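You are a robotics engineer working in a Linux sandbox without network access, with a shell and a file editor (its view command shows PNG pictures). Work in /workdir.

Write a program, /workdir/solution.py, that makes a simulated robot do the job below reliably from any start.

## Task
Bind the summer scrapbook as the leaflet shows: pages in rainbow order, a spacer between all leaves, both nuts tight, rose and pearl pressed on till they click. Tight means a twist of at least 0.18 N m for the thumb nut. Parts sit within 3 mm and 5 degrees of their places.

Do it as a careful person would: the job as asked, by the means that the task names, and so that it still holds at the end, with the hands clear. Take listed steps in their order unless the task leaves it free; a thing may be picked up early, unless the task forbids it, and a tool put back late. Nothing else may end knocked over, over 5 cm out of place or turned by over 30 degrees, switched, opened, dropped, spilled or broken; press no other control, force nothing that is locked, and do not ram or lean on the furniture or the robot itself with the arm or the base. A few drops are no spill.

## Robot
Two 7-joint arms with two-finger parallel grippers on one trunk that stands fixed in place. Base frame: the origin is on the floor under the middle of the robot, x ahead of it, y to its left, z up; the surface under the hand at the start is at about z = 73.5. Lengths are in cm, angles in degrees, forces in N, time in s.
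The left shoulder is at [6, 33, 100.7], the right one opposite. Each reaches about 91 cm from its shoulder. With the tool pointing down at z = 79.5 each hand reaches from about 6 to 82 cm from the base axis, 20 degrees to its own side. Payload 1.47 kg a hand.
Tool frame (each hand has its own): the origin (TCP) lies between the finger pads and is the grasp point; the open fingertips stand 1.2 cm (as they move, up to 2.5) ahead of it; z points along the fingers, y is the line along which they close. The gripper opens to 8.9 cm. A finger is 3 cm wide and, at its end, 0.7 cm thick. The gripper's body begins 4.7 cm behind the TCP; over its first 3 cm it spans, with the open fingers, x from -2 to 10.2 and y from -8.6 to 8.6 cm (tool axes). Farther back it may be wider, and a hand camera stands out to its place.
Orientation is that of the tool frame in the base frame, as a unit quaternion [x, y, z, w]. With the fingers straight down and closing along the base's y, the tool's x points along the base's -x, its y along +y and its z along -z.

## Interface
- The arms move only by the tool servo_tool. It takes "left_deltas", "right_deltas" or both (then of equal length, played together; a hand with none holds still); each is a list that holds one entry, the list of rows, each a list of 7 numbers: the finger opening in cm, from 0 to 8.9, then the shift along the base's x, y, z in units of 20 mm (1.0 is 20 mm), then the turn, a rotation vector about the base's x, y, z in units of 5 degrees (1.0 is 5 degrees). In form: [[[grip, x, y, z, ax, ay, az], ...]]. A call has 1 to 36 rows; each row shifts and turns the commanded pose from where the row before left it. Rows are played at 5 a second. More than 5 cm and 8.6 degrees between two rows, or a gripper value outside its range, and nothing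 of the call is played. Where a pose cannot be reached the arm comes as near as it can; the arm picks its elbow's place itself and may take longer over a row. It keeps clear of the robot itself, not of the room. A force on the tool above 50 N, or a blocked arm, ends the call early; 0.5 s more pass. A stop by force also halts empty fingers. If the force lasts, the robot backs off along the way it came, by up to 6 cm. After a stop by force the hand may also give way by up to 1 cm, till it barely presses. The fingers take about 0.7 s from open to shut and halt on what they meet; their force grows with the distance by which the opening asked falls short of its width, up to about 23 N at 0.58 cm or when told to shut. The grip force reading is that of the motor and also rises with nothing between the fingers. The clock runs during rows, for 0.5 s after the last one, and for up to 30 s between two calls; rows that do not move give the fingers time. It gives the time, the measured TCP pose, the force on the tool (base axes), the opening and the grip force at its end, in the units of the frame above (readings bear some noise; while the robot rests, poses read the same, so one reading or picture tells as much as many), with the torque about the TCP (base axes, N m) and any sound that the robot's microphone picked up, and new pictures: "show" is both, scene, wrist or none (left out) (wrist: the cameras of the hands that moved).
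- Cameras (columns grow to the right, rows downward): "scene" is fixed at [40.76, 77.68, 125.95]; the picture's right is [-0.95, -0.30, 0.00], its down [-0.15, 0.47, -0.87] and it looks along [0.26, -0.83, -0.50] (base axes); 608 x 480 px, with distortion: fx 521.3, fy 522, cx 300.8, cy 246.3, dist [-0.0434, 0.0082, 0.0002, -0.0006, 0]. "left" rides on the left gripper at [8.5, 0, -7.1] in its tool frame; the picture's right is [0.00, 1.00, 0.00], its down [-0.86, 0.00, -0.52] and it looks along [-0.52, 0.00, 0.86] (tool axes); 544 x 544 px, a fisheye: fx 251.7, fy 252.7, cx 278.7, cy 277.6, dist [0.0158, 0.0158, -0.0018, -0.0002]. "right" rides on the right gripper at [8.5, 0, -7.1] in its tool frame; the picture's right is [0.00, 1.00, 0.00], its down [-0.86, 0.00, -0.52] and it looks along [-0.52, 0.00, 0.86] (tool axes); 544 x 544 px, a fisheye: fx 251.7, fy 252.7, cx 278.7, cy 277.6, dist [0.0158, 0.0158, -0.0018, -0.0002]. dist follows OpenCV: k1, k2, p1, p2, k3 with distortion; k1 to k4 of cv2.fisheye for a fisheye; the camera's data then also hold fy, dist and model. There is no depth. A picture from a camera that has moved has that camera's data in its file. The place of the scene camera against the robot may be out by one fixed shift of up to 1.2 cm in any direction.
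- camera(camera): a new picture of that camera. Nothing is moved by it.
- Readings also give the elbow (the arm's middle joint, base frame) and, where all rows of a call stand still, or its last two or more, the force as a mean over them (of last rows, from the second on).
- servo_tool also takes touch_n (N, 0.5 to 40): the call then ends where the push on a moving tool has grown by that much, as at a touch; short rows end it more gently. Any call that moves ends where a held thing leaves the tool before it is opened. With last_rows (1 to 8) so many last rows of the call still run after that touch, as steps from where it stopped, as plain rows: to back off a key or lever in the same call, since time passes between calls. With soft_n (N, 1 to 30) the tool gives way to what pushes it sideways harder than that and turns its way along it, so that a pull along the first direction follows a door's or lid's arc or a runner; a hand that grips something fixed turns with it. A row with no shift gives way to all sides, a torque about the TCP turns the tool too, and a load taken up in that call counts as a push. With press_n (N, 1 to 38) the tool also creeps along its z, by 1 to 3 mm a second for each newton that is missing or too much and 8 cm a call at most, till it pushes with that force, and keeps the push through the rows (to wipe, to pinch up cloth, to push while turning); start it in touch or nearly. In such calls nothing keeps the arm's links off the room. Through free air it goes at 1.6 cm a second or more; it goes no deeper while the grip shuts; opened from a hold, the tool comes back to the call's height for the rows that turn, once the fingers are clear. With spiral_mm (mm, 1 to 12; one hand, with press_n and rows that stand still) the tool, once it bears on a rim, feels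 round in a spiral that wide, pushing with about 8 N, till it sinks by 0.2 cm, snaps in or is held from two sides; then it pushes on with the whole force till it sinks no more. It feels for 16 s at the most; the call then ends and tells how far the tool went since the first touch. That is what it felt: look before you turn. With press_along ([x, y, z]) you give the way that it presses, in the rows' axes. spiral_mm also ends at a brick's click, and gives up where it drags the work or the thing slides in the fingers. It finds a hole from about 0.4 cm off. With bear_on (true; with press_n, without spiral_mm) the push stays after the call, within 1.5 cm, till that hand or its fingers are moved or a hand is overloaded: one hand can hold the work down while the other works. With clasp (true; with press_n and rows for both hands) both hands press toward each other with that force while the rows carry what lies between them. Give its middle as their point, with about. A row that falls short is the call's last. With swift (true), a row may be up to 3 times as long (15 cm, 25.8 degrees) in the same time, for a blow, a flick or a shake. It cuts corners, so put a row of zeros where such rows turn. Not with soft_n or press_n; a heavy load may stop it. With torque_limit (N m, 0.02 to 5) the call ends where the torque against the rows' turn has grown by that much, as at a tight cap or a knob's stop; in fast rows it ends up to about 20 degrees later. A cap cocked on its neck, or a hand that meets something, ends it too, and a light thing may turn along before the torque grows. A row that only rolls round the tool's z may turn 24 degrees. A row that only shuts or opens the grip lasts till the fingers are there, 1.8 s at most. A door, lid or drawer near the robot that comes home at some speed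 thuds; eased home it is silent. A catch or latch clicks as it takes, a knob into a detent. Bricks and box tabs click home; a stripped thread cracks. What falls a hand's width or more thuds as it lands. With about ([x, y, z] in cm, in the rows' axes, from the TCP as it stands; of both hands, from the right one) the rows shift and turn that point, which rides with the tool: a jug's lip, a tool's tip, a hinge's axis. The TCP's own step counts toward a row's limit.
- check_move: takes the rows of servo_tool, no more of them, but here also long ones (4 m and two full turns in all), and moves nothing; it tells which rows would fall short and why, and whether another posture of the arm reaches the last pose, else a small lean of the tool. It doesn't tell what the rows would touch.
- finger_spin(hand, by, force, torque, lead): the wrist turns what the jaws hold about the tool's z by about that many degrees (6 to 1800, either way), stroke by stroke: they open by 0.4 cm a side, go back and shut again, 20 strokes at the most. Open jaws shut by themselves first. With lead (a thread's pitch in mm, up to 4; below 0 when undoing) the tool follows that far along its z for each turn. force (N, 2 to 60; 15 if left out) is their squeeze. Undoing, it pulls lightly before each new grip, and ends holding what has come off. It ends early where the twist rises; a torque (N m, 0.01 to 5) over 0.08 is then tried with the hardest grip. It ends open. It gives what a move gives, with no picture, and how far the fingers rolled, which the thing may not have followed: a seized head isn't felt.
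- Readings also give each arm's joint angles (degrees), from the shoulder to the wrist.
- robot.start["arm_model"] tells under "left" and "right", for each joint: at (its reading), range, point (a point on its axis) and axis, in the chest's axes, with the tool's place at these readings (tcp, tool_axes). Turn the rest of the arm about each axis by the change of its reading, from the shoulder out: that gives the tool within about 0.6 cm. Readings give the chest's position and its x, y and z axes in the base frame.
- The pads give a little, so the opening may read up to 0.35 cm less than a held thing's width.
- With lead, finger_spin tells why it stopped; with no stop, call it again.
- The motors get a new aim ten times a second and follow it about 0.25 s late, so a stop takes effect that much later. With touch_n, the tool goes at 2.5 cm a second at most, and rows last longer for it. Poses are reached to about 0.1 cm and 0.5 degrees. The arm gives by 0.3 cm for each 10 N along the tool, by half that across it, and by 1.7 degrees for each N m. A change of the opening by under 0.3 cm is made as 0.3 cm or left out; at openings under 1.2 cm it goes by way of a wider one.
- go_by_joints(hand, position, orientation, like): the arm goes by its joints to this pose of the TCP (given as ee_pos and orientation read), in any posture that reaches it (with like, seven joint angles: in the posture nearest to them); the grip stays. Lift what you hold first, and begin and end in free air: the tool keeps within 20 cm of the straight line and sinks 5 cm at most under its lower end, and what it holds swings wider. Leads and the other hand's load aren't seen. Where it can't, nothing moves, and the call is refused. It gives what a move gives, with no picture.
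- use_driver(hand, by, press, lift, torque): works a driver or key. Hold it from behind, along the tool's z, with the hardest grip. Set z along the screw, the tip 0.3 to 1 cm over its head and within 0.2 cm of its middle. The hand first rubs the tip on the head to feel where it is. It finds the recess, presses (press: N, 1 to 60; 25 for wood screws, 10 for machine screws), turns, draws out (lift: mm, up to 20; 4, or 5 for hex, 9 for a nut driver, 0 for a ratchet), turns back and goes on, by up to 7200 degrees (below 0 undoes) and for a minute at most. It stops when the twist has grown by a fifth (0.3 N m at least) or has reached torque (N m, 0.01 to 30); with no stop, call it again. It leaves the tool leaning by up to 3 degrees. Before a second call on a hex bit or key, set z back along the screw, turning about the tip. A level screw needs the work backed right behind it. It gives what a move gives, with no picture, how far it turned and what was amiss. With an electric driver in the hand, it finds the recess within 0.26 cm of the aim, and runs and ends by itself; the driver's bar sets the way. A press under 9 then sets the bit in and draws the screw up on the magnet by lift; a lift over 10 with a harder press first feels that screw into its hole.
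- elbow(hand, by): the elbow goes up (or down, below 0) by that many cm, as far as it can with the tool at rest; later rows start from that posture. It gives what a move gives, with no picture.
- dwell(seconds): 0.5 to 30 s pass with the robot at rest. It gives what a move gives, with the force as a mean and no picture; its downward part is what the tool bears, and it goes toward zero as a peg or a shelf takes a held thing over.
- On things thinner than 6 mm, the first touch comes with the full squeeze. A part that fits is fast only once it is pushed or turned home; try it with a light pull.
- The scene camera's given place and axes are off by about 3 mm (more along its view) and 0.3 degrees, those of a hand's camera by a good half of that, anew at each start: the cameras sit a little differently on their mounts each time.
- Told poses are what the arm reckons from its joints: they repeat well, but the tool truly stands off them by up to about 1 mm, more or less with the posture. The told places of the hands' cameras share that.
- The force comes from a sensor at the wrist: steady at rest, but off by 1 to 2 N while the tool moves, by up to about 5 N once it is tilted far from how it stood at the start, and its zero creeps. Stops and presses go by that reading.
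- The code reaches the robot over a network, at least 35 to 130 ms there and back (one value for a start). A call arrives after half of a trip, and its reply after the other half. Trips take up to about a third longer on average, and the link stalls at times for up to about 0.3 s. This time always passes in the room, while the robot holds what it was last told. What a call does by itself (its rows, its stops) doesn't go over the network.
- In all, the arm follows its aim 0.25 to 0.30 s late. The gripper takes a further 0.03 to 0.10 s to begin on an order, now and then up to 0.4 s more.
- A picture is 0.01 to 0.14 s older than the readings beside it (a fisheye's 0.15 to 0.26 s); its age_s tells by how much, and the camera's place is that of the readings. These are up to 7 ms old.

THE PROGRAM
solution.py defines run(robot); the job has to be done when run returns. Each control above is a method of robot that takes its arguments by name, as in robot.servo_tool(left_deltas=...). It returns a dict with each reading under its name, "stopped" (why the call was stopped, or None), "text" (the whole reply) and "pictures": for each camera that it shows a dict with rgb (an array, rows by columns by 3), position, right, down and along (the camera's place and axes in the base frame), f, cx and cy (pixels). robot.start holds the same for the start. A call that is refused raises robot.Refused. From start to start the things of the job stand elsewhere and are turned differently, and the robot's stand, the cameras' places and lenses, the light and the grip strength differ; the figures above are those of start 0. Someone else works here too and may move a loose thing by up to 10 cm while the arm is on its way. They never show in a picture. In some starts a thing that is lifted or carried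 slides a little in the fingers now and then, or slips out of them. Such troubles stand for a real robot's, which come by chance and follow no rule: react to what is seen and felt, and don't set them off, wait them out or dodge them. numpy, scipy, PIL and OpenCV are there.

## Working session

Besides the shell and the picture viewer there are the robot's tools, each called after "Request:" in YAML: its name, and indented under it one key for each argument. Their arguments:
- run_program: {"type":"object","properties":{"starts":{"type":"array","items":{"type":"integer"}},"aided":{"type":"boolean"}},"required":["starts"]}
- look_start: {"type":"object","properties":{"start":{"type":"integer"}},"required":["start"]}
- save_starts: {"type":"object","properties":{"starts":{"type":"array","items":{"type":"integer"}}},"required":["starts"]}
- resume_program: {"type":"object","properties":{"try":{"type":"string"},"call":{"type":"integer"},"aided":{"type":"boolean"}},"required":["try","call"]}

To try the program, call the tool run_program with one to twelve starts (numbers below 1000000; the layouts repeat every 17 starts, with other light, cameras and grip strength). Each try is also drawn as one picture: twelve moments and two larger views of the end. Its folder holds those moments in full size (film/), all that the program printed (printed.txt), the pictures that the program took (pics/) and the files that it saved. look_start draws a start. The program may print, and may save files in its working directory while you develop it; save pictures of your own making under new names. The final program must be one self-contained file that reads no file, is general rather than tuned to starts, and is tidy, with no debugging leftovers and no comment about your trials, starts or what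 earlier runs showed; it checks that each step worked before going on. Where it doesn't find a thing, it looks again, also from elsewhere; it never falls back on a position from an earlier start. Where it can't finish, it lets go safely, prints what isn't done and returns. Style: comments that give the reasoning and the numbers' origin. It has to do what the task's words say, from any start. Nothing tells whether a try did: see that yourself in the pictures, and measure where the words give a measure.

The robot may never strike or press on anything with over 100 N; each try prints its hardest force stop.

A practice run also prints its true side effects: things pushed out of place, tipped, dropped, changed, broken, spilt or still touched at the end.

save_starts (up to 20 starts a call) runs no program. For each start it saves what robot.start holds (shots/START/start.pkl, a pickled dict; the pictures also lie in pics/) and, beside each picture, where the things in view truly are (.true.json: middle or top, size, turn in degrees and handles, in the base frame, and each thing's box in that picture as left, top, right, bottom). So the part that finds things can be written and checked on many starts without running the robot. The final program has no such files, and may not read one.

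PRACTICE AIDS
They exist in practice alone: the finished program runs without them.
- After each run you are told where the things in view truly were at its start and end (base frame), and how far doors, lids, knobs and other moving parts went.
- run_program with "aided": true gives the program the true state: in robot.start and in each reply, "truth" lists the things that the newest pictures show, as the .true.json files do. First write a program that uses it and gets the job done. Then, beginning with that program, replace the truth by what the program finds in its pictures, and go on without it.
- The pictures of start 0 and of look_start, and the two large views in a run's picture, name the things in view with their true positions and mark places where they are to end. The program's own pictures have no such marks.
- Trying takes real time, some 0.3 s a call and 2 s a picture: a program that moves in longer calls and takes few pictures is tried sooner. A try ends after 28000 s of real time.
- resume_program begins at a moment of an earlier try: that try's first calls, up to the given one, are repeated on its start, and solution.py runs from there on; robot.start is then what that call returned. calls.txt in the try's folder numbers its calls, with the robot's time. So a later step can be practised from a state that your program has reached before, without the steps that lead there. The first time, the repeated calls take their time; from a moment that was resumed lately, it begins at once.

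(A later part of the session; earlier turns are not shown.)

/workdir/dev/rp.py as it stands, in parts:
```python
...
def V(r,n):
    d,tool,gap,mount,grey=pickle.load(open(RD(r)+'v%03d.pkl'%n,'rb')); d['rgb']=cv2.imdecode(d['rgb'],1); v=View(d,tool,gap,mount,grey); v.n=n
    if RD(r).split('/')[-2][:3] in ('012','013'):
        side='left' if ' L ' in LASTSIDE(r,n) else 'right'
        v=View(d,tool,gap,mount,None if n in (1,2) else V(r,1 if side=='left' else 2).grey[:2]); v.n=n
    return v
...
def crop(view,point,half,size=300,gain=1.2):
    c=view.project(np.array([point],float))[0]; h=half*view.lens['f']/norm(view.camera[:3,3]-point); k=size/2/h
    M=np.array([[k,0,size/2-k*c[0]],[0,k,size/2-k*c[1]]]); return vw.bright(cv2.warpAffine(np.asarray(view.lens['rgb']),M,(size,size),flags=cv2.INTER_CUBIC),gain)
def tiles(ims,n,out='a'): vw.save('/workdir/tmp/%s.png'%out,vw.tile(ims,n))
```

```bash
cd /workdir/dev && cat src/50_bench.py src/70_bind.py
```

```text
# ---------------------------------------------------------------------------
# The bench: where things lie, and how to get a hand over them.
# ---------------------------------------------------------------------------

# Fingertips travel at this height: 2.5 cm over the posts, the tallest thing on the mat.
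TRAVEL_Z = MAT_Z + BACK.thickness + POST_HEIGHT + 2.5
CAMERA_PLACE = (8.5, 0, -7.1)  # in the tool's frame, as given


def raised(tool):
    """The same pose at travelling height."""
    return at_height(tool, TRAVEL_Z + 2.5)


def above(tool):
    """The same pose, no lower than at travelling height."""
    return max(tool, raised(tool), key=lambda frame: frame[2, 3])


def first_found(sightings, shape):
    for sighting in sightings:
        if sighting:
            return sighting
    raise Missing(f"no loose {shape.name} is to be seen")


class Bench:
    """Both arms, and what they know of the parts and of the book."""

    def __init__(self, robot):
        self.arms = [Arm(robot, "left"), Arm(robot, "right")]
        self.overview, self.leads = [], {}  # pictures of the whole mat; the loose parts in them, by kind
        self.traces = collections.defaultdict(list)  # where parts of each kind have gone astray
        self.hold, self.failed = None, []  # the present hold; the tool's poses in picks that failed
        self.doubted = np.zeros(3)  # where a part last failed to show from close by
        self.book, self.filled = None, []  # the back cover's frame; the seats that have their parts
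        self.turns = collections.Counter()  # how far the nut in each seat has been turned

    @property
    def height(self):
        """Of the stack on the back cover."""
        return sum(seat.shape.thickness for seat in self.filled if isinstance(seat.shape, Flat))

    @property
    def uppermost(self):
        """The book's uppermost leaf and its place."""
        return ([(BACK, np.eye(4))] + [(s.shape.on_posts(), s.place) for s in self.filled if s.shape.block])[-1]

    @property
    def bulk(self):
        """Boxes round the stack, the posts and what is fastened on top. The fingertips may touch the
        stack's upper face, so its box ends a little under that."""
        columns = [((x, 0, 0), POST_RADIUS, POST_HEIGHT) for x in (-POST_SPAN / 2, POST_SPAN / 2)]
        columns += [(s.place[:3, 3], s.shape.radius, s.shape.zs[1]) for s in self.filled if isinstance(s.shape, Round)]
        half = np.array([-0.8, 0.8])  # of a square that stands for a circle of radius 1
        return [(BACK.xs, BACK.ys, (-2, self.height - 0.6))] + [(x + radius * half, y + radius * half, (z, z + height))
                                                                for (x, y, z), radius, height in columns]

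    @property
    def clicks(self):
        return sum(arm.clicks for arm in self.arms)

    @contextlib.contextmanager
    def trying(self, tool):
        """Notes a pose of the tool that leads to a setback, so that the next attempt takes another."""
        self.failed.append(tool)
        yield
        self.failed.pop()

    def go_over(self, arm, tool, step=4.5):
        """Up, then across. Only one arm at a time is over the mat."""
        for other in self.arms:
            if other is not arm:
                self.send_home(other)
        lifts = [raised(arm.aim)] if arm.aim[2, 3] < raised(arm.aim)[2, 3] - 0.3 else []
        try:
            arm.move(*lifts, tool, step=step)
        except Setback as setback:
            if FELL_SHORT not in str(setback) or self.hold:
                raise
            # A joint may have wound up against its stop, which parking undoes.
            self.send_home(arm)
            arm.move(tool, step=step)

    def send_home(self, arm):
        if not arm.parked:
            arm.follow(arm.way([above(arm.aim), arm.home], 4.5))
            arm.park()

    def nearest_arm(self, point):
        return min(self.arms, key=lambda arm: norm(arm.shoulder - point))

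    def arm_for(self, point):
        """The arm that is over the mat already, or else the nearer one."""
        return next((arm for arm in self.arms if not arm.parked), self.nearest_arm(point))

    def survey(self, shift=(0, 0)):
        """Pictures from 30 cm up, in a row along the mat, which has the book near its middle."""
        middle = 0.0 if self.book is None else apply(self.book, BACK.middle)[1]
        self.overview, self.leads = [], {}
        for y in middle + shift[1] + np.array([13, 38, -13, -38]):
            station = np.array([62 + shift[0], y, TABLE_Z + 24])
            arm = self.nearest_arm(station)
            arm.opening = WIDEST
            self.go_over(arm, self.within_reach(arm, pose(station, facing(0))))
            self.overview.append(arm.look())

    @staticmethod
    def within_reach(arm, tool, spare=1.0):
        while arm.spare_reach(tool) < spare:
            tool = shifted(tool, 0.5 * unit((arm.shoulder - tool[:3, 3]) * [1, 1, 0]))
        return tool

    def in_book(self, shape, frame):
        """Whether a part at this pose would be one of those that are bound already."""
        if shape not in (SPACER, NUT):
            return False
        x, y, z = apply(inverse(self.book) @ frame, shape.middle)
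        if shape is NUT:
            return any(seat.shape is NUT and norm(seat.place[:2, 3] - [x, y]) < 1.5 for seat in self.filled)
        return np.hypot(x, y) < 1.5 and z < self.height + 0.15

    def spot(self, shape, view, centre, half, levels=(1.0,)):
        """The loose parts of a kind in a view, tried at these heights over the mat."""
        found = []
        for level in levels:
            for guess in likely_poses(shape, view, centre, half, MAT_Z + level, 2 if shape.block else 6):
                sighting = recognise(shape, guess, view)
                if sighting and not self.in_book(shape, sighting.frame):
                    found.append(sighting)
        return found

    def all_leads(self, shape):
        """Such parts as the overview shows; when they run out it looks anew, also from elsewhere."""
        for shift in (None, (0, 0), (-8, -12), (4, 12)):
            if shift:
                self.survey(shift)
            if shape not in self.leads:
                self.leads[shape] = self.read_overview(shape, (1.0, 0.0, 2.5, 4.0, 5.5) if shift else (1.0,))
            while self.leads[shape]:
                yield self.leads[shape].pop(0)

    def read_overview(self, shape, levels):
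        found = [s for view in self.overview
                 for s in self.spot(shape, view, view.camera[:3, 3] - [3, 0, 0], 23, levels)]
        leads = []
        # Look-alikes, such as the rails under the pages, reach less than half of a real part's merit.
        for sighting in sorted(found, key=lambda s: -s.merit):
            if all(apart(sighting.frame, s.frame) > 1.5 and sighting.merit > 0.55 * s.merit for s in leads):
                leads.append(sighting)
        # Parts that are alike are taken from left to right, which spares changes of arm.
        return sorted(leads, key=lambda s: -s.middle[1]) if shape in (SPACER, NUT) else leads

    def look(self, arm):
        view = arm.look()
        view.roof = None if self.book is None else self.book @ self.uppermost[1]
        return view

    def look_down(self, arm, point, lean=0):
        """A picture from straight over a point, as nearly as the arm's reach allows."""
        axes = facing(np.clip(arm.bearing(point), -30, 30), lean)
        arm.opening = WIDEST
        self.go_over(arm, self.within_reach(arm, raised(pose(point - axes @ CAMERA_PLACE, axes))))
        return self.look(arm)

    def inspect(self, arm, lead):
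        """A close look at a part that lies flat. If somebody has moved it, it lies within 10 cm."""
        for _ in range(3):
            view = self.look_down(arm, lead.middle)
            sighting = recognise(lead.shape, lead.frame, view)
            if sighting and not self.in_book(lead.shape, sighting.frame):
                return sighting
            nearby = self.spot(lead.shape, view, lead.middle, 12, (1.0, 0.0))
            if not nearby:
                break
            lead = min(nearby, key=lambda s: norm(s.middle - lead.middle))
        return None

    def look_round(self, arm, point):
        """Pictures from over a point and from four sides. The camera looks back toward the
        fingers, so from the near side it has to lean."""
        return [self.look_down(arm, point + np.array([x, y, 0]), lean)
                for x, y, lean in ((2, 0, 0), (10, 0, 0), (2, 10, 0), (-9, 0, 25), (2, -10, 0))]

    def search_near(self, arm, shape, point):
        """A loose part within 13 cm of a point, however it has come to rest, or None."""
        views = self.look_round(arm, point)
        cells = box_points(point[0] + [-13, 13], point[1] + [-13, 13], (TABLE_Z + 0.5, TRAVEL_Z), 0.6)
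        level = [s.frame for s in self.spot(shape, views[0], point, 13)]
        # Of several spacers the one nearest to the book comes first, for it may be in the way there.
        first = apply(self.book, BACK.middle) if shape is SPACER else point
        found = []
        for rough in sorted([*level, *rough_poses(shape, views, cells)], key=lambda frame: apart(frame, pose(first))):
            sighting = None if self.in_book(shape, rough) else identify(shape, rough, views)
            if sighting and not self.in_book(shape, sighting.frame):
                found.append(sighting)
                if sighting.support > 0.85:
                    break
        best = max(found, key=lambda s: s.support + s.merit, default=None)
        if best and apart(pose(best.middle), pose(point)) > 4:
            return identify(shape, best.frame, self.look_round(arm, best.middle))
        return best

    def searches(self, shape, arm_for_lead):
        """Ever wider searches for a loose part; each gives a sighting or None."""
        traces = self.traces[shape]
        while traces:
            yield self.search_near(self.nearest_arm(traces[-1]), shape, traces[-1])
            traces.pop()
        for lead in self.all_leads(shape):
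            arm = arm_for_lead(lead)
            # One picture does not tell whether a round part stands upright, nor how high.
            if isinstance(shape, Flat) and tilt_of(lead.frame) < 10:
                yield self.inspect(arm, lead)
            yield self.search_near(arm, shape, lead.middle)
        for y, x in itertools.product((0, 22, 44, -22, -44), (50, 72)):
            point = np.array([x, apply(self.book, BACK.middle)[1] + y, MAT_Z])
            yield self.search_near(self.nearest_arm(point), shape, point)

    def calibrate(self, arm, pages):
        """Finds how the camera really sits, by viewing the nearest pages with the hand turned and leaned."""
        anchor = min(pages, key=lambda s: norm(s.middle - arm.shoulder * [1, 0.6, 1])).middle
        views = []
        for heading, lean in ((-100, 0), (0, 0), (0, 30), (100, 25), (100, 0)):
            self.go_over(arm, shifted(raised(pose(anchor, facing(heading, lean))), 2 * UP))
            views.append(arm.look())
        arm.mount = camera_mount([s for s in pages if norm(s.middle - anchor) < 18], views)

    def get_ready(self):
        for arm in self.arms:
            arm.park()
        self.survey()
        pages = [lead for page in PAGES for lead in self.read_overview(page, (1.0,))[:1]]
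        pages = pages or [first_found(self.all_leads(PAGES[0]), PAGES[0])]
        for arm in self.arms[::-1]:
            self.calibrate(arm, pages)
            back = first_found((self.inspect(arm, lead) for lead in self.all_leads(BACK)), BACK)
            self.leads[BACK].insert(0, back)
            # An arm's reckoning can be 3 mm off, so each is set by the back cover, 4 mm over the mat.
            self.book = at_height(levelled(back.frame), MAT_Z + 0.4) if self.book is None else self.book
            arm.offset = apply(self.book, BACK.middle) - back.middle
            arm.aim = shifted(arm.aim, arm.offset)


# ---------------------------------------------------------------------------
# Putting a part on its posts or its peg.
# ---------------------------------------------------------------------------

def look_past(bench, hold, points, aside):
    """A picture of some points from over them, with the hand turned as it will be at the goal and
    drawn back until they show past what it holds. The arm's and the camera's errors then cancel."""
    tool = raised(hold.tool_for(hold.goal))
    ahead = unit(tool[:3, 0] * [1, 1, 0])
    across = np.cross(UP, ahead)
    corners = apply(tool @ hold.held, hold.shape.cloud)
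    eye = apply(tool, CAMERA_PLACE)
    back = min((points @ ahead).min() - (corners @ ahead).max() - 1.5, (points.mean(0) - eye) @ ahead)
    sideways = (points.mean(0) - aside * bench.book[:3, 1] - eye) @ across
    bench.go_over(hold.arm, bench.within_reach(hold.arm, shifted(tool, back * ahead + sideways * across)), step=3)
    return hold.arm.look()


def sight_goal(bench, hold, seat):
    """Measures the seat's landmark, for the book has play in its brackets, and moves the goal with it."""
    frame = bench.book @ seat.landmark_place
    # From a little to one side the posts show their shafts, not just their ends.
    aside = 3.5 if isinstance(seat.landmark, Posts) else 0.0
    view = look_past(bench, hold, apply(frame, [[x, 0, 0] for x in seat.landmark.xs]), aside)
    remeasure(hold, view)
    yaw, reach = (0.001, 0.5) if isinstance(seat.landmark, Round) else (0.5, 0.3)
    found = Sighting(seat.landmark, frame, [view], (0.5, 0.5, 0.01, 0.01, 0.01, yaw), reach)
    if found.support < 0.5:
        raise Setback("the book is not where it was")
    change = found.frame @ inverse(frame)
    hold.goal, bench.book = change @ hold.goal, change @ bench.book


def work_in(hold, free):
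    """Feels for the way in under a light push. A hole clears a post's shaft by only 0.6 mm, about
    as much as the arm and the camera each err. `free` is the force reading in free air."""
    arm = hold.arm
    if hold.shape.block:
        # The robot's spiral also turns the tool, and that would swing a leaf's far holes and drag the
        # book along. So a leaf is rubbed round in three small circles, pressed down by 1.2 mm (2 N).
        leaf, phase = arm.aim @ hold.held, np.linspace(0, 1, 28)[1:] * np.pi
        radius = 0.15 * np.sqrt(abs(np.sin(phase)))
        steps = zip(radius * np.cos(6 * phase), radius * np.sin(6 * phase), 0.8 * np.sin(4 * phase))
        arm.follow([hold.tool_for(nudged(leaf, [x, y, -0.12, 0, 0, yaw])) for x, y, yaw in steps])
    else:
        arm.follow([arm.aim] * 3, press_n=max(free[2] + 3, 1), press_along=[0, 0, -1], spiral_mm=3)
    # Whatever still pushes sideways comes from the posts, which yield about as much as the arm.
    arm.follow([shifted(arm.aim, 2 * GIVE * (arm.force - free) * [1, 1, 0])] * 2)


def thread(bench, seat):
    """Brings the held part down over its posts or its peg and lets go of it there."""
    hold, arm = bench.hold, bench.hold.arm
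    for _ in range(3):
        sight_goal(bench, hold, seat)
        arm.move(raised(hold.tool_over(0)), hold.tool_over(seat.entry + 0.8))
        remeasure(hold, arm.look())
        arm.move(hold.tool_over(seat.entry + 0.35))
        free = arm.force
        stops = []
        while sum(stop < hold.rise + 0.12 for stop in stops) < 3:
            if arm.feel(shifted(arm.aim, (seat.safe - hold.rise) * UP)) and hold.rise > seat.safe + 0.1:
                work_in(hold, free)
            if hold.rise <= seat.safe + 0.1:
                return lower(bench)
            stops.append(hold.rise)
        # It has stuck at one height three times, so it is lifted and aimed anew.
        arm.move(shifted(arm.aim, 0.35 * UP))
        # A round part that pulls at the book, which weighs 4 N, has caught after all.
        if isinstance(hold.shape, Round) and arm.force[2] < free[2] - 1.2:
            return lower(bench)
        arm.move(raised(arm.aim), step=0.3)
    raise Setback(f"the {hold.shape.name} does not go on")


def lower(bench):
    """The rest of the way is straight down."""
    hold, arm = bench.hold, bench.hold.arm
    end = shifted(arm.aim, -hold.rise * UP)
    for _ in range(3):
        if hold.rise > 0.7:
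            arm.feel(shifted(end, 0.4 * UP), step=0.3)
    arm.feel(shifted(end, -0.15 * UP))
    release(bench)


def seen_in_seat(bench, seat, views):
    """The sighting of the part in its seat, or None if the views do not show it there."""
    shape, frame = seat.shape.on_posts(), bench.book @ seat.place
    # Tight nuts squeeze the spacers, which lifts the leaves' fore edges; so heights are left a little free.
    sighting = Sighting(shape, frame, views, (0.2, 0.2, 0.05, 0.2, 0.2, 1), 0.4)
    # A round part that is not on its post or peg has to lie a whole radius from it.
    near = norm(difference(frame, sighting.frame)[:3]) < (0.8 if isinstance(shape, Round) else 0.4)
    return sighting if min(sighting.support, sighting.weakest) > 0.5 and sighting.painted > 0.2 and near else None


def find_seated(bench, seat):
    """Looks whether a part is in its seat; if not, again from all sides, as the book may have been shifted."""
    middle = apply(bench.book @ seat.place, seat.shape.middle)
    arm = bench.arm_for(middle)
    sighting = seen_in_seat(bench, seat, [bench.look_down(arm, middle)])
    if sighting:
        return sighting
    views = bench.look_round(arm, apply(bench.book, BACK.middle))
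    leaf, place = bench.uppermost
    fits = [Sighting(leaf, bench.book @ place, views, leaf.spreads, reach) for reach in (0.5, 1, 2)]
    top = max(fits, key=lambda s: s.support)
    if top.support > 0.75:
        bench.book = levelled(top.frame) @ inverse(place)
    return seen_in_seat(bench, seat, views)


def put_on(bench, seat):
    """Fetches a part and puts it in its seat, and tries again if it is not seen there afterwards."""
    carried = False
    for _ in range(16):
        with attempt(bench):
            if not carried and fetch(bench, seat):
                carried = True
                thread(bench, seat)
        with attempt(bench):
            if carried and find_seated(bench, seat):
                bench.traces[seat.shape].pop()
                bench.failed.clear()
                return bench.filled.append(seat)
            carried = False
    raise Setback(f"the {seat.shape.name} could not be put in its place")


def put_on_again(bench, seat):
    """For a part that has come off its seat before it was fastened."""
    bench.filled.remove(seat)
    bench.traces[seat.shape].append((bench.book @ seat.place)[:3, 3])
    put_on(bench, seat)
```

```bash
cd /workdir/dev && cat src/75_fasten.py src/85_run.py hooks.py ds2.py rp.py ed.py x13.py; ls
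```

```text
# ---------------------------------------------------------------------------
# Fastening: the bar, the nuts and the ornaments.
# ---------------------------------------------------------------------------

PITCH = 0.1    # of the posts' thread
TWIST = 0.18   # N m, as asked
SWING = 52     # a stroke turns a nut from this far on one side to as far on the other


def fingertips_at(bench, points):
    """An arm that reaches all these points of the book with its shut fingertips, and its tool's poses there."""
    for lean, arm in itertools.product(range(0, 28, 3), sorted(bench.arms, key=lambda arm: arm.parked)):
        # Leaning, the fingers touch with their lower corner.
        tips = pose((-0.9 if lean else 0, 0, finger_reach(0)))
        tools = [pose(point, facing(yaw_of(bench.book), lean)) @ inverse(tips) for point in points]
        if all(arm.spare_reach(raised(tool)) > 0.7 for tool in tools):
            return arm, *tools
    raise Setback("the book is out of reach")


def touch(bench, arm, tool):
    """Sets the shut fingertips down. Gives how far over that pose they stop, and the force reading in free air."""
    arm.opening = 0
    bench.go_over(arm, raised(tool))
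    free = arm.force
    arm.feel(shifted(tool, -UP))
    return (arm.tool - tool)[2, 3], free


def settle(bench, seat):
    """The bar is let go over the posts' ledges and may stay on one. Rubbed round in ever smaller
    circles, it comes to the middle of its play and drops. Its height is felt against the cover's."""
    arm, *tools = fingertips_at(bench, apply(bench.book @ seat.place, [[0, 0, 0], [0, -2.3, -BAR.thickness]]))
    radii = np.interp(range(36), (0, 3, 35), (0, 0.3, 0))
    rub = np.tile(circle(9), (4, 1)) * radii[:, None] - 0.2 * UP  # pressed down by 2 mm, about 4 N
    for _ in range(5):
        with attempt(bench):
            touch(bench, arm, tools[0])
            arm.follow([shifted(arm.aim, step) for step in rub])
            bar, cover = (touch(bench, arm, tool)[0] for tool in tools)
            # One end on a ledge lifts the middle by 2 mm.
            if bar < cover + 0.1:
                return
    raise Setback("the binding bar does not lie flat on the cover")


def stroke_hold(bench, nut):
    """The most upright hold in which a hand can make a whole stroke; its goal is the stroke's middle."""
    for lean in range(0, 28, 2):
        for arm in sorted(bench.arms, key=lambda arm: arm.parked):
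            hold = Hold(arm, NUT, NUT.holds[0], lean)
            hold.goal = spun(pose(nut), arm.bearing(nut))
            if all(arm.spare_reach(raised(hold.tool_for(spun(hold.goal, a)))) > 0.7 for a in (-SWING, SWING)):
                return hold
    raise Setback("no hand can turn the thumb nut")


def straddle_nut(bench, seat):
    """Puts the open fingers round a nut that sits on its post, turned back for a stroke."""
    hold = stroke_hold(bench, (bench.book @ seat.place)[:3, 3])
    arm, tool = hold.arm, hold.tool_for(spun(hold.goal, SWING))
    view = bench.look_down(arm, hold.goal[:3, 3])
    arm.opening = hold.width + PLAY
    arm.move(raised(tool), shifted(tool, 1.6 * UP))
    nut = Sighting(NUT, hold.goal, [view, arm.look()], (0.3, 0.3, 0.3, 0.01, 0.01, 0.01))
    if nut.support < 0.5:
        raise Setback("the thumb nut is not on its post")
    hold.goal, bench.hold = nut.frame, hold
    if arm.feel(hold.tool_for(spun(hold.goal, SWING)), 0.15) and (arm.tool @ hold.held)[2, 3] > hold.goal[2, 3] + 0.3:
        raise Setback("the fingers do not get down beside the thumb nut")


def sweep(hold, start, end, pitch, **options):
    """Turns the tool about the post, not about its own axis, since it may have to lean to reach."""
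    angles = np.linspace(start, end, int(abs(end - start) / 8) + 2)[1:]
    frames = [shifted(spun(hold.goal, angle), UP * pitch * (angle - start) / 360) for angle in angles]
    return hold.arm.follow([hold.tool_for(frame) for frame in frames], **options)


def turn_home(bench, seat):
    """Stroke by stroke, until three in a row end on more than the twist asked for."""
    hold, arm, stiff = bench.hold, bench.hold.arm, 0
    for _ in range(36):
        arm.grip(hold.width - SQUEEZE)
        if not hold.firm:
            raise Setback("the thumb nut is not between the fingers")
        # The margin covers the reading's noise. A weak grip slips round the nut at about 0.24 N m, though,
        # so the margin shrinks once the fingers have turned on past the six turns that the nut needs.
        margin = np.interp(bench.turns[seat], (6.5, 8.5), (0.07, 0.02))
        stopped = sweep(hold, SWING, -SWING, PITCH, torque_limit=float(TWIST + margin))
        stiff = stiff + 1 if stopped and "torque" in stopped else 0
        if stiff == 3:
            return release(bench)
        end, strain = difference(hold.goal, arm.tool @ hold.held)[5], arm.force
        arm.grip(hold.width + PLAY)
        # The force that goes as the fingers open tells how far off the post's axis they were.
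        correction = np.clip(GIVE * (strain - arm.force), -0.05, 0.05)
        hold.goal = shifted(hold.goal, correction + UP * PITCH * (end - SWING) / 360)
        bench.turns[seat] += (SWING - end) / 360
        sweep(hold, end, SWING, 0)
    raise Setback("the thumb nut does not get tight")


def tighten(bench, seat):
    for _ in range(4):
        with attempt(bench):
            straddle_nut(bench, seat)
            turn_home(bench, seat)
            break
        if not find_seated(bench, seat):
            put_on_again(bench, seat)
    else:
        raise Setback("the thumb nut could not be tightened")
    # It clamps the book only if its turns have brought it down to the bar, give or take 2 mm.
    if seat.place[2, 3] - PITCH * bench.turns[seat] > bench.height + 0.2:
        raise Setback("the thumb nut has jammed on its way down")


def touch_ornament(bench, seat):
    """Gives the arm that touches the ornament and its force reading in free air, or None if the
    ornament is gone or stands on the end of its peg."""
    ornament = find_seated(bench, seat)
    if ornament is None:
        return None
    top = (bench.book @ seat.place)[2, 3] + seat.shape.zs[1]
    arm, tool = fingertips_at(bench, [np.append(ornament.middle[:2], top)])
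    height, free = touch(bench, arm, tool)
    return (arm, free) if height < seat.safe else None


def press_home(bench, seat):
    """Presses an ornament onto its peg, ever harder until it clicks."""
    wanted = sum(s.landmark is PEG for s in bench.filled)
    for _ in range(3):
        if bench.clicks >= wanted:
            return
        contact = touch_ornament(bench, seat)
        if contact is None:
            put_on_again(bench, seat)
            continue
        arm, free = contact
        # Such fits are said to take up to 35 N. The arm yields sideways under the push, which is taken back.
        for force in (6, 12, 18, 24, 30, 34, 38, 38):
            if bench.clicks < wanted:
                arm.follow([shifted(arm.aim, GIVE * (arm.force - free) * [1, 1, 0])] * 12, press_n=force)
        arm.follow([shifted(arm.aim, 3 * UP)] * 3)  # part of this only takes the push off
    if bench.clicks < wanted:
        raise Setback(f"the {seat.shape.name} did not click")


# ---------------------------------------------------------------------------
# The job.
# ---------------------------------------------------------------------------

def run(robot):
    bench, seats = Bench(robot), list(leaflet_order())
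    steps = [(put_on, seat) for seat in seats if isinstance(seat.shape, Flat)]
    steps += [(settle, seat) for seat in seats if seat.shape is BAR]
    steps += [(step, seat) for step in (put_on, tighten) for seat in seats if seat.shape is NUT]
    steps += [(step, seat) for seat in seats if seat.landmark is PEG for step in (put_on, press_home)]
    try:
        bench.get_ready()
        while steps:
            step, seat = steps[0]
            step(bench, seat)
            steps.pop(0)
    except (Setback, Missing) as trouble:
        print(trouble)
    with contextlib.suppress(Setback):
        let_go(bench)
    for arm in bench.arms:
        with contextlib.suppress(Setback):
            bench.send_home(arm)
    undone = ", ".join(f"{step.__name__.replace('_', ' ')} the {seat.shape.name}" for step, seat in steps)
    print(f"Not done: {undone}." if steps else "The scrapbook is bound.")


# ======================= DEV HOOKS (not part of the final file) =======================
import pickle as _pk, time as _time, sys as _sys, builtins as _bi
np.set_printoptions(precision=2, suppress=True, linewidth=200)
_LOG = open('log.txt', 'w', buffering=1)
_S = dict(calls=0, pics=0, t=0.0, views=[], bench=None, quiet=0)
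def log(*a): _bi.print('%6.1f' % _S['t'], *a, file=_LOG)
def print(*a):
    log('PRINT', *a); _bi.print('%.0f' % _S['t'], *a)
def _f(fr): return '%s rv%s yaw %.1f' % (fr[:3, 3], np.round(turn_between(UP * np.sign(fr[2, 2]), fr[:3, 2])[:2], 1), yaw_of(fr))
def _who(n=2):
    f = _sys._getframe(n); names = []
    while f and len(names) < 2:
        if f.f_code.co_name not in ('follow', 'call', 'w', '<listcomp>', '<genexpr>'): names.append(f.f_code.co_name)
        f = f.f_back
    return '<'.join(names)
class _Robot:
    def __init__(s, r): s._r = r; s.start = r.start; s.Refused = r.Refused
    def __getattr__(s, name):
        def w(**k):
            _S['calls'] += 1
            r = getattr(s._r, name)(**k)
            if name in ('camera', 'check_move'): return r
            _S['t'] = r['t']; side = k.get('hand') or ('left' if 'left_deltas' in k else 'right')
            fr = pose(r[side + '_ee_pos'], Rotation.from_quat(r[side + '_orientation']).as_matrix())
            ex = {a: v for a, v in r.items() if not a.startswith(('left', 'right', 'chest', 'stopped')) and a not in ('text', 't', 'pictures', 'truth', 'arm_model')}
            arm = [a for a in _S['bench'].arms if a.side == side][0] if _S['bench'] else None
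            err = 'e%s%s' % (fr[:3, 3] + arm.offset - arm.aim[:3, 3], np.round(turn_vector(fr[:3, :3] @ arm.aim[:3, :3].T), 1)) if arm and name == 'servo_tool' else ''
            log('#%d' % _S['calls'], side[0].upper(), _who(), '' if name == 'servo_tool' else name, _f(fr), err, 'F', r[side + '_wrist_force'], 'Tz', r[side + '_wrist_torque'][2], 'gap', r[side + '_finger_gap'], r[side + '_grip_force'],
                ('STOP ' + r['stopped'][:110]) if r['stopped'] else '', ex or '', 'OUT-OF-REACH' if 'out of reach' in r['text'] else '')
            return r
        return w
_look = Arm.look
def _look2(s):
    v = _look(s); v.n = _S['pics']; _S['pics'] += 1
    d = dict(v.lens); d['rgb'] = cv2.imencode('.png', np.asarray(d['rgb']))[1]
    _pk.dump((d, s.tool, s.gap, s.mount, s.grey), open('v%03d.pkl' % v.n, 'wb')); log('  look v%03d' % v.n, _who()); return v
Arm.look = _look2
_binit = Bench.__init__
def _binit2(s, r): _binit(s, r); _S['bench'] = s
Bench.__init__ = _binit2
_sinit = Sighting.__init__
_SG = []
def _sinit2(s, shape, frame, views, *a, **k):
    _sinit(s, shape, frame, views, *a, **k)
    if not _S['quiet']:
        name = getattr(shape, 'name', 'posts'); intool = bool(np.allclose(views[0].tool, np.eye(4)))
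        _SG.append((name, getattr(shape, 'covered', None), frame, s.frame, [v.n for v in views], intool)); _pk.dump(_SG, open('sightings.pkl', 'wb'))
        log('    fit%d' % (len(_SG) - 1), name, _who(), [v.n for v in views], _f(s.frame), 'd', s.frame[:3, 3] - frame[:3, 3], np.round(turn_vector(s.frame[:3, :3] @ frame[:3, :3].T), 1), 'sup %.2f weak %.2f vis %.2f' % (s.support, s.weakest, s.in_view),
            'paint %.2f' % s.painted if hasattr(shape, 'face') else '')
Sighting.__init__ = _sinit2
_spot = Bench.spot
def _spot2(s, shape, view, *a, **k):
    _S['quiet'] += 1; t = _time.process_time(); r = _spot(s, shape, view, *a, **k); _S['quiet'] -= 1
    if r: log('    spot', shape.name, view.n, ['%s %.2f' % (np.round(x.middle, 1), x.merit) for x in r], '%.1fs' % (_time.process_time() - t))
    return r
Bench.spot = _spot2
_ch = cheapest
def cheapest(bench, sg, *a, **k):
    t = _time.process_time(); h = _ch(bench, sg, *a, **k)
    if h is None: log('  hold NONE', _who()); return h
    a, b = h.tool_for(sg.frame), h.tool_for(h.goal)
    log('  hold', _who(), h.shape.name, h.arm.side, 'w %.2f' % h.width, 'cost %.1f+%.1f' % (h.cost, awkwardness(bench, h.arm, b, h.width + PLAY)), 'CRAMPED' * bool(h.cramped), 'from', a[:3, 3], np.round(attitude(a)), 'to', b[:3, 3], np.round(attitude(b)), 'tilt %.0f>%.0f' % (tilt_of(sg.frame), tilt_of(h.goal)), '%.1fs' % (_time.process_time() - t)); return h
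_id = identify
def identify(shape, rough, views):
    _S['quiet'] += 1; t = _time.process_time(); r = _id(shape, rough, views); _S['quiet'] -= 1
    log('  identify', shape.name, [v.n for v in views], np.round(apply(rough, shape.middle), 1), r and 'FOUND %s t%.0f s%.2f w%.2f m%.2f' % (r.middle, tilt_of(r.frame), r.support, r.weakest, r.merit), '%.1fs' % (_time.process_time() - t)); return r
_cm = camera_mount
def camera_mount(*a):
    m = _cm(*a); log('  mount', m[:3, 3], turn_vector(m[:3, :3])); return m
def _save(bench, tag):
    log('STATE', tag, 'call', _S['calls'])
    _pk.dump(dict(book=bench.book, filled=len(bench.filled), clicks=[a.clicks for a in bench.arms], offsets=[a.offset for a in bench.arms], arms=[(a.mount, a.grey, a.parked, a.opening, a.aim) for a in bench.arms]), open('state_%s.pkl' % tag, 'wb'))
def _restore(robot, f):
    d = _pk.load(open(f, 'rb')) if isinstance(f, str) else f
    if 'left_ee_pos' not in robot.start: robot.start = robot.dwell(seconds=0.5)
    if 'arm_model' not in robot.start: robot.start['arm_model'] = {'left': {'point': [[6, 33, 0]]}, 'right': {'point': [[6, -33, 0]]}}
    b = Bench(robot); b.book, b.filled = d['book'], list(leaflet_order())[:d.get('filled', 15)]
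    for a, x, c in zip(b.arms, d['arms'], d.get('clicks', (0, 0))): a.mount, a.grey, a.parked, a.opening, a.aim = x; a.clicks = c
    for a, o in zip(b.arms, d.get('offsets', [])): a.offset = o
    for a in b.arms:
        if norm(difference(a.aim, a.tool)[:3]) > 0.3: a.aim = a.tool; a.parked = apart(a.tool, a.home) < 2; a.opening = min(a.gap, WIDEST)
    return b
def _steps():
    seats = list(leaflet_order())
    return [(put_on, s) for s in seats[:15]] + [(settle, seats[14])] + [(put_on, s) for s in seats[15:17]] + [(tighten, s) for s in seats if s.shape is NUT] + [(f, s) for s in seats[-2:] for f in (put_on, press_home)]
def work(bench, steps):
    for step, seat in steps: step(bench, seat)
def _wrap(f):
    def g(bench, seat):
        _S['step'] = _S.get('step', -1) + 1
        _save(bench, str(_S['step'])); log('=====', _S['step'], f.__name__, seat.shape.name); return f(bench, seat)
    g.__name__ = f.__name__; return g
put_on, tighten, press_home, settle = _wrap(put_on), _wrap(tighten), _wrap(press_home), _wrap(settle)
_touch = touch
def touch(*a):
    r = _touch(*a); log('  FELT %.3f' % r[0], a[1].force - r[1]); return r
_work_in = work_in
def work_in(h, free):
    log('  TOUCH', h.shape.name, difference(h.goal, h.arm.tool @ h.held), h.arm.force - free); _work_in(h, free)
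    log('  WORKED', h.shape.name, difference(h.goal, h.arm.tool @ h.held), h.arm.force - free)
_release = release
def release(bench):
    h = bench.hold; log('  RELEASE', h.shape.name, difference(h.goal, h.arm.tool @ h.held), h.arm.force); _release(bench)
_run = run
def run(robot): _run(_Robot(robot)); log('END')
from rp import *
import multiprocessing as mp
cv2.setNumThreads(1)
D=pickle.load(open('ds.pkl','rb')); seats=list(leaflet_order())
def views(o):
    vs=[V(o['r'],n) for n in o['ns']]; pl=([np.eye(4)]+[s.place for s in seats[:o['filled']] if s.shape.block])[-1]
    for v in vs: v.roof=o['book']@pl
    return vs
def truths(o):
    t=[p for p,_ in o['found']]
    if o['r']=='041_start63' and o['ns'][0]>=73: t.append(np.array([60.5,-6.5,75.3]))
    if o['r']=='041_start71' and o['ns'][0]>=145: t.append(np.array([55.4,-14.5,75.6] if o['ns'][0]<160 else [60.1,-11.3,75.6]))
    if o['r']=='039_start67' and 176<=o['ns'][0]<=196: t.append(np.array([64.8,17.1,75.2]))
    return t
def one(i):
    o=D[i]; sh=SH[o['name']]; vs=views(o); res=[]
    for ro in o['rough']:
        m=apply(ro,sh.middle); x,y,z=apply(inverse(o['book']),m)
        if sh in (SPACER,NUT) and abs(y)<1.5 and abs(x)<4.5 and (sh is NUT and z>5 or sh is SPACER): continue
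        pos=any(norm((m-t)[:2])<1.5 for t in truths(o))
        if not pos and (i%NEG): continue
        s=best_fit(sh,ro,vs); res.append((i,pos,s.middle,tilt_of(s.frame),s.support,s.weakest,s.merit,s.in_view,s.bottom,s.frame))
    return res
NEG=int(sys.argv[1]) if len(sys.argv)>1 else 1
if __name__=='__main__':
    with mp.Pool(2) as p: R=sum(p.map(one,range(len(D)),4),[])
    pickle.dump(R,open('ds_res.pkl','wb'))
import glob,time,sys,pickle,functools
for f in sorted(glob.glob('/workdir/dev/src/*.py')): exec(compile(open(f).read(),f,'exec'))
import vw
np.set_printoptions(precision=2,suppress=True,linewidth=170)
SH={s.name:s for s in PAGES+[BACK,FRONT,SPACER,BAR,NUT,ROSE,PEARL,PEG]}
def RD(r): return glob.glob('/workdir/runs/'+r)[0]+'/'
@functools.lru_cache(40)
def V(r,n):
    d,tool,gap,mount,grey=pickle.load(open(RD(r)+'v%03d.pkl'%n,'rb')); d['rgb']=cv2.imdecode(d['rgb'],1); v=View(d,tool,gap,mount,grey); v.n=n
    if RD(r).split('/')[-2][:3] in ('012','013'):
        side='left' if ' L ' in LASTSIDE(r,n) else 'right'
        v=View(d,tool,gap,mount,None if n in (1,2) else V(r,1 if side=='left' else 2).grey[:2]); v.n=n
    return v
def LASTSIDE(r,n):
    L=open(RD(r)+'log.txt').read().split('look v%03d'%n)[0].splitlines()
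    return [l for l in L if ' #' in l][-1][:16]
@functools.lru_cache(40)
def SG(r): return pickle.load(open(RD(r)+'sightings.pkl','rb'))
def S(r,i):
    name,cov,f0,f1,vs,intool=SG(r)[i]
    return (Posts(cov) if name=='posts' else SH[name]),f0,f1,[V(r,n).from_tool() if intool else V(r,n) for n in vs]
def draw(view,items,size=420,margin=1.25,gain=1.2):
    P=np.vstack([view.project(apply(f,Edges(view,s,f,.05).points)) for s,f in items]); P=np.clip(P,0,543)
    c=(P.max(0)+P.min(0))/2; h=max(np.ptp(P,axis=0).max()/2*margin,20); k=size/2/h
    M=np.array([[k,0,size/2-k*c[0]],[0,k,size/2-k*c[1]]]); im=vw.bright(cv2.warpAffine(np.asarray(view.lens['rgb']),M,(size,size),flags=cv2.INTER_CUBIC),gain)
    for shape,frame in items:
        e=Edges(view,shape,frame,0.05); m=e.misses(frame)
        for p,mm,w,sn in zip(view.project(apply(frame,e.points)),m,e.weights,e.seen):
            cv2.circle(im,tuple(np.rint(M@[*p,1]).astype(int)),1,(0,0,255) if not sn else (0,255,0) if w>0 and abs(mm)<1.3 else (255,0,0),-1)
    return im
def show(r,ids,n=3,out='a',**k):
    ims=[]
    for i in ids:
        rr,i=i if isinstance(i,tuple) else (r,i)
        sh,f0,f1,vs=S(rr,i); im=draw(vs[-1],[(sh,f1)],**k); cv2.putText(im,str(i),(5,18),0,.6,(255,255,0)); ims.append(im)
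    vw.save('/workdir/tmp/%s.png'%out,vw.tile(ims,n))
def pics(r,ns,n=2,out='a'): vw.save('/workdir/tmp/%s.png'%out,vw.tile([np.asarray(V(r,i).lens['rgb']) for i in ns],n))
def found(view,shape,frame,reach,size=640):
    e=Edges(view,shape,frame,reach); P=np.clip(view.project(apply(frame,e.points)),0,543)
    c=(P.max(0)+P.min(0))/2; h=max(np.ptp(P,axis=0).max()/2*1.2,25); k=size/2/h
    M=np.array([[k,0,size/2-k*c[0]],[0,k,size/2-k*c[1]]]); im=vw.bright(cv2.warpAffine(np.asarray(view.lens['rgb']),M,(size,size),flags=cv2.INTER_CUBIC),1.2)
    for p,w in zip(e.pixels,e.weights):
        if w>0: cv2.circle(im,tuple(np.rint(M@[*p,1]).astype(int)),1,(0,255,0),-1)
    return im
def crop(view,point,half,size=300,gain=1.2):
    c=view.project(np.array([point],float))[0]; h=half*view.lens['f']/norm(view.camera[:3,3]-point); k=size/2/h
    M=np.array([[k,0,size/2-k*c[0]],[0,k,size/2-k*c[1]]]); return vw.bright(cv2.warpAffine(np.asarray(view.lens['rgb']),M,(size,size),flags=cv2.INTER_CUBIC),gain)
def tiles(ims,n,out='a'): vw.save('/workdir/tmp/%s.png'%out,vw.tile(ims,n))
def sub(f,a,b):
    import glob; f=glob.glob('/workdir/dev/src/'+f+'*')[0] if f[0].isdigit() else '/workdir/dev/'+f
    s=open(f).read(); assert s.count(a)==1,(f,a,s.count(a)); open(f,'w').write(s.replace(a,b))
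def between(f,a,b,new):
    import glob; f=glob.glob('/workdir/dev/src/'+f+'*')[0] if f[0].isdigit() else '/workdir/dev/'+f
    s=open(f).read(); i=s.index(a); j=s.index(b,i) if b else len(s); open(f,'w').write(s[:i]+new+s[j:])

# stress: injected drops
_P={'spacer':0.075,'binding bar':0.2,'thumb nut':0.2,'rose':0.2,'pearl':0.2}
_follow0=Arm.follow
def follow(s,poses,**o):
    b=_S['bench']; h=b.hold
    if 'rng' not in _S: _S['rng']=np.random.default_rng(int(abs(sum(s.robot.start['left_ee_pos'])+3*sum(s.robot.start['right_ee_pos']))*100)+int(np.asarray(s.robot.start['pictures']['scene']['rgb']).sum())%1000); _S['drops']=collections.Counter()
    rng=_S['rng']; ks=[k for k,p in enumerate(poses[:-1]) if p[2,3]>84]
    if h and h.arm is s and h.rest is not None and h.firm and not o and len(poses)>3 and ks and _S['drops'][h.shape.name]<2 and rng.random()<_P.get(h.shape.name,0.04)*(1 if poses[-1][2,3]>86.5 else 0.3):
        k=rng.choice(ks); op=s.opening
        _follow0(s,poses[:k+1]); s.opening=min(h.width+1.5,8.9); _follow0(s,poses[k+1:k+2]); s.opening=op; _follow0(s,[s.aim]*2)
        _S['drops'][h.shape.name]+=1; log('INJECT',h.shape.name,s.tool[:3,3]); return 'the held thing left the tool (injected)'
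    return _follow0(s,poses,**o)
Arm.follow=follow
_ga=_Robot.__getattr__
def _ga2(s,name):
    f=_ga(s,name)
    if name!='camera': return f
    def w(**k):
        r=f(**k); _pk.dump(r.get('truth'),open('t%03d.pkl'%_S['pics'],'wb')); return r
    return w
_Robot.__getattr__=_ga2
base.py
build.sh
ds.pkl
ds.py
ds2.py
ds3.py
ds_res.pkl
e1.py
ed.py
ev.sh
h1.py
h2.py
hooks.py
idv.py
lg.sh
mkst.py
mounts.pkl
nl.sh
rng.py
rp.py
src
src_bak1
src_bak2
src_bak3
src_bak4
src_bak5
st.py
st23.py
stats.py
stx.py
t1.py
t10.py
t11.py
t12.py
t13.py
t14.py
t15.py
t16.py
t17.py
t18.py
t2.py
t3.py
t4.py
t5.py
t6.py
t7.py
t8.py
t9.py
tc.py
tl.py
vw.py
x1.py
x10.py
x11.py
x12.py
x13.py
x2.py
x3.py
x4.py
x5.py
x6.py
x7.py
x8.py
x9.py
```

```bash
cd /workdir/dev && grep -n "binding bar" ../runs/043_start105/log.txt | grep -v "fit\|None" | cut -c1-230 | head -50; python - <<'E'
from rp import *
tiles([crop(V('043_start105',n),np.array([65.4,-29.8,74.8]),12,330) for n in (141,142,143,144,145,164)],3)
E
```

```text
807: 842.3 ===== 14 put_on binding bar
808: 842.3     spot binding bar 0 ['[49.8  7.1 75.9] 0.48'] 0.7s
809: 842.3     spot binding bar 2 ['[ 67.6 -35.3  75.3] 0.91', '[49.7  6.6 75.5] 0.56', '[57.8  5.6 76.7] 0.49', '[53.8  2.5 75.5] 0.32'] 0.7s
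810: 842.3     spot binding bar 3 ['[ 67.6 -35.3  75.4] 0.70'] 0.7s
811: 842.3   hold direct_hold<arm_for_lead binding bar right w 1.60 cost 0.5+0.4  from [ 67.58 -35.29  77.18] [ 0. -0.  0.] to [66.25 -2.86 82.73] [ 0.  0. -0.] tilt 0>0 0.0s
815: 847.6   hold direct_hold<fetch binding bar right w 1.60 cost 0.5+0.4  from [ 67.53 -35.18  77.52] [ 0. -0.  0.] to [66.25 -2.86 82.73] [ 0.  0. -0.] tilt 0>0 0.0s
827: 863.6 INJECT binding bar [ 64.7  -27.31  86.75]
829: 863.6   RELEASE binding bar [ -1.54 -24.46   4.07  -0.    -0.     0.63] [ 0.4 -0.4 -0.3]
859: 887.1     spot binding bar 141 ['[ 65.4 -29.8  74.8] 0.66'] 0.3s
860: 887.1   identify binding bar [141, 142, 143, 144, 145] [ 65.4 -29.8  74.6] FOUND [ 65.44 -29.85  74.78] t0 s1.00 w1.00 m0.75 0.6s
861: 887.1   hold direct_hold<fetch binding bar right w 1.60 cost 130.5+0.4 CRAMPED from [ 65.44 -29.85  76.66] [-0. -0. -0.] to [66.29 -2.83 82.81] [ 0. -0. -0.] tilt 0>0 0.0s
862: 887.1   hold righting_hold<fetch binding bar right w 1.60 cost 119.9+0.1 CRAMPED from [ 61.54 -29.85  76.88] [ 0. -0. -0.] to [ 56.79 -40.85  76.9 ] [ 0.  0. -0.] tilt 0>0 0.1s
869: 897.2 PRINT the fingers do not get down beside the binding bar
880: 907.0     spot binding bar 147 ['[ 65.4 -29.9  74.8] 0.66'] 0.3s
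881: 907.0   identify binding bar [147, 148, 149, 150, 151] [ 65.3 -29.9  74.8] FOUND [ 65.45 -29.88  74.8 ] t1 s1.00 w1.00 m0.72 0.6s
882: 907.0   hold direct_hold<fetch binding bar right w 1.60 cost 157.5+0.5 CRAMPED from [ 64.31 -29.88  77.09] [ -0. -27.  -0.] to [65.15 -2.82 83.22] [ -0. -27.  -0.] tilt 0>0 0.0s
883: 907.0   hold righting_hold<fetch binding bar right w 1.60 cost 119.9+0.2 CRAMPED from [ 61.55 -29.88  76.9 ] [-0.  0. -0.] to [ 56.8  -41.13  76.9 ] [ 0.  0. -0.] tilt 0>0 0.1s
890: 917.1 PRINT the fingers do not get down beside the binding bar
901: 927.5     spot binding bar 153 ['[ 65.5 -29.9  74.8] 0.66'] 0.3s
902: 927.5   identify binding bar [153, 154, 155, 156, 157] [ 65.5 -29.9  74.8] FOUND [ 65.47 -29.86  74.8 ] t0 s1.00 w1.00 m0.71 0.6s
903: 927.5   hold direct_hold<fetch binding bar right w 1.60 cost 330.5+0.4 CRAMPED from [ 65.47 -29.86  76.68] [-0. -0.  0.] to [66.29 -2.83 82.81] [ 0. -0. -0.] tilt 0>0 0.1s
904: 927.5   hold righting_hold<fetch binding bar right w 1.60 cost 119.9+0.2 CRAMPED from [ 61.57 -29.86  76.9 ] [-0. -0.  0.] to [ 56.82 -41.11  76.9 ] [0. 0. 0.] tilt 0>0 0.2s
911: 937.7 PRINT the fingers do not get down beside the binding bar
922: 947.5     spot binding bar 159 ['[ 65.5 -29.9  74.9] 0.64'] 0.3s
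923: 947.5   identify binding bar [159, 160, 161, 162, 163] [ 65.5 -29.9  74.9] FOUND [ 65.46 -29.88  74.8 ] t1 s1.00 w1.00 m0.69 0.6s
924: 947.5   hold push_clear<fetch binding bar right w 0.00 cost 115.0+0.1  from [ 59.7  -29.88  77.28] [ 0. 20. -0.] to [ 63.2  -29.88  77.28] [ 0. 20. -0.] tilt 1>1 0.0s
925: 947.5   hold push_clear<fetch binding bar right w 0.00 cost 33.9+1.4  from [ 65.46 -32.68  76.92] [-0.  0. 90.] to [ 65.46 -29.18  76.92] [-0.  0. 90.] tilt 1>1 0.0s
926: 947.5   hold push_clear<fetch binding bar right w 0.00 cost 73.3+0.0  from [ 72.07 -29.88  76.92] [-0.  0. -0.] to [ 68.57 -29.88  76.92] [-0.  0. -0.] tilt 1>1 0.0s
927: 947.5   hold push_clear<fetch binding bar right w 0.00 cost 146.3+1.5 CRAMPED from [ 65.47 -27.08  76.92] [-0.  0. 90.] to [ 65.46 -30.58  76.92] [-0.  0. 90.] tilt 1>1 0.0s
943: 975.7     spot binding bar 164 ['[ 65.5 -29.6  74.8] 0.58'] 0.2s
944: 975.7   identify binding bar [164, 165, 166, 167, 168] [ 65.5 -29.6  74.8] FOUND [ 65.46 -29.62  74.79] t2 s0.96 w0.93 m0.61 0.6s
945: 975.7   hold direct_hold<fetch binding bar right w 1.60 cost 130.5+0.4 CRAMPED from [ 65.46 -29.62  76.67] [-0.  0.  0.] to [66.29 -2.83 82.81] [ 0. -0. -0.] tilt 0>0 0.0s
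946: 975.7   hold righting_hold<fetch binding bar right w 1.60 cost 118.3+0.2 CRAMPED from [ 61.56 -29.63  76.89] [ 0. -0.  0.] to [ 56.81 -41.13  76.9 ] [ 0. -0.  0.] tilt 0>0 0.1s
953: 985.8 PRINT the fingers do not get down beside the binding bar
964: 995.6     spot binding bar 170 ['[ 65.5 -29.7  74.8] 0.62'] 0.2s
965: 995.6   identify binding bar [170, 171, 172, 173, 174] [ 65.3 -29.6  74.8] FOUND [ 65.48 -29.64  74.8 ] t1 s0.96 w0.93 m0.62 0.6s
966: 995.6   hold direct_hold<fetch binding bar right w 1.60 cost 153.7+0.5 CRAMPED from [ 64.34 -29.64  77.09] [  0. -27.   0.] to [65.15 -2.82 83.22] [ -0. -27.  -0.] tilt 0>0 0.1s
967: 995.6   hold righting_hold<fetch binding bar right w 1.60 cost 119.1+0.2 CRAMPED from [ 61.58 -29.65  76.9 ] [0. 0. 0.] to [ 56.83 -41.15  76.9 ] [-0.  0.  0.] tilt 0>0 0.2s
974:1005.7 PRINT the fingers do not get down beside the binding bar
985:1015.9     spot binding bar 176 ['[ 65.5 -29.6  74.8] 0.60'] 0.2s
986:1015.9   identify binding bar [176, 177, 178, 179, 180] [ 65.5 -29.6  74.8] FOUND [ 65.48 -29.64  74.88] t3 s0.96 w0.94 m0.60 0.6s
987:1015.9   hold push_clear<fetch binding bar right w 0.00 cost 106.6+0.1  from [ 59.3  -29.65  77.18] [-0. 10.  0.] to [ 62.8  -29.64  77.18] [-0. 10.  0.] tilt 3>3 0.0s
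988:1015.9   hold push_clear<fetch binding bar right w 0.00 cost 33.0+1.6  from [ 65.48 -32.46  76.96] [ -0.  -0. -90.] to [ 65.48 -28.96  76.96] [ -0.  -0. -90.] tilt 3>3 0.0s
989:1015.9   hold push_clear<fetch binding bar right w 0.00 cost 73.3+0.0  from [ 72.08 -29.63  76.96] [-0. -0.  0.] to [ 68.58 -29.63  76.96] [-0. -0.  0.] tilt 3>3 0.0s
990:1015.9   hold push_clear<fetch binding bar right w 0.00 cost 141.5+1.5 CRAMPED from [ 65.47 -26.84  76.96] [-0. -0. 90.] to [ 65.48 -30.34  76.96] [-0. -0. 90.] tilt 3>3 0.0s
1006:1043.8     spot binding bar 181 ['[ 65.5 -29.6  74.8] 0.55'] 0.2s
1007:1043.8   identify binding bar [181, 182, 183, 184, 185] [ 65.5 -29.6  74.8] FOUND [ 65.47 -29.63  74.8 ] t2 s0.95 w0.93 m0.60 0.6s
1008:1043.8   hold direct_hold<fetch binding bar right w 1.60 cost 122.8+0.4 CRAMPED from [ 65.47 -29.63  76.68] [ 0. -0.  0.] to [66.29 -2.83 82.81] [ 0. -0. -0.] tilt 0>0 0.0s
1009:1043.8   hold righting_hold<fetch binding bar right w 1.60 cost 122.2+0.2 CRAMPED from [ 61.57 -29.63  76.9 ] [-0. -0.  0.] to [ 56.82 -41.13  76.9 ] [-0.  0.  0.] tilt 0>0 0.1s
1016:1053.6 PRINT the fingers do not get down beside the binding bar
```

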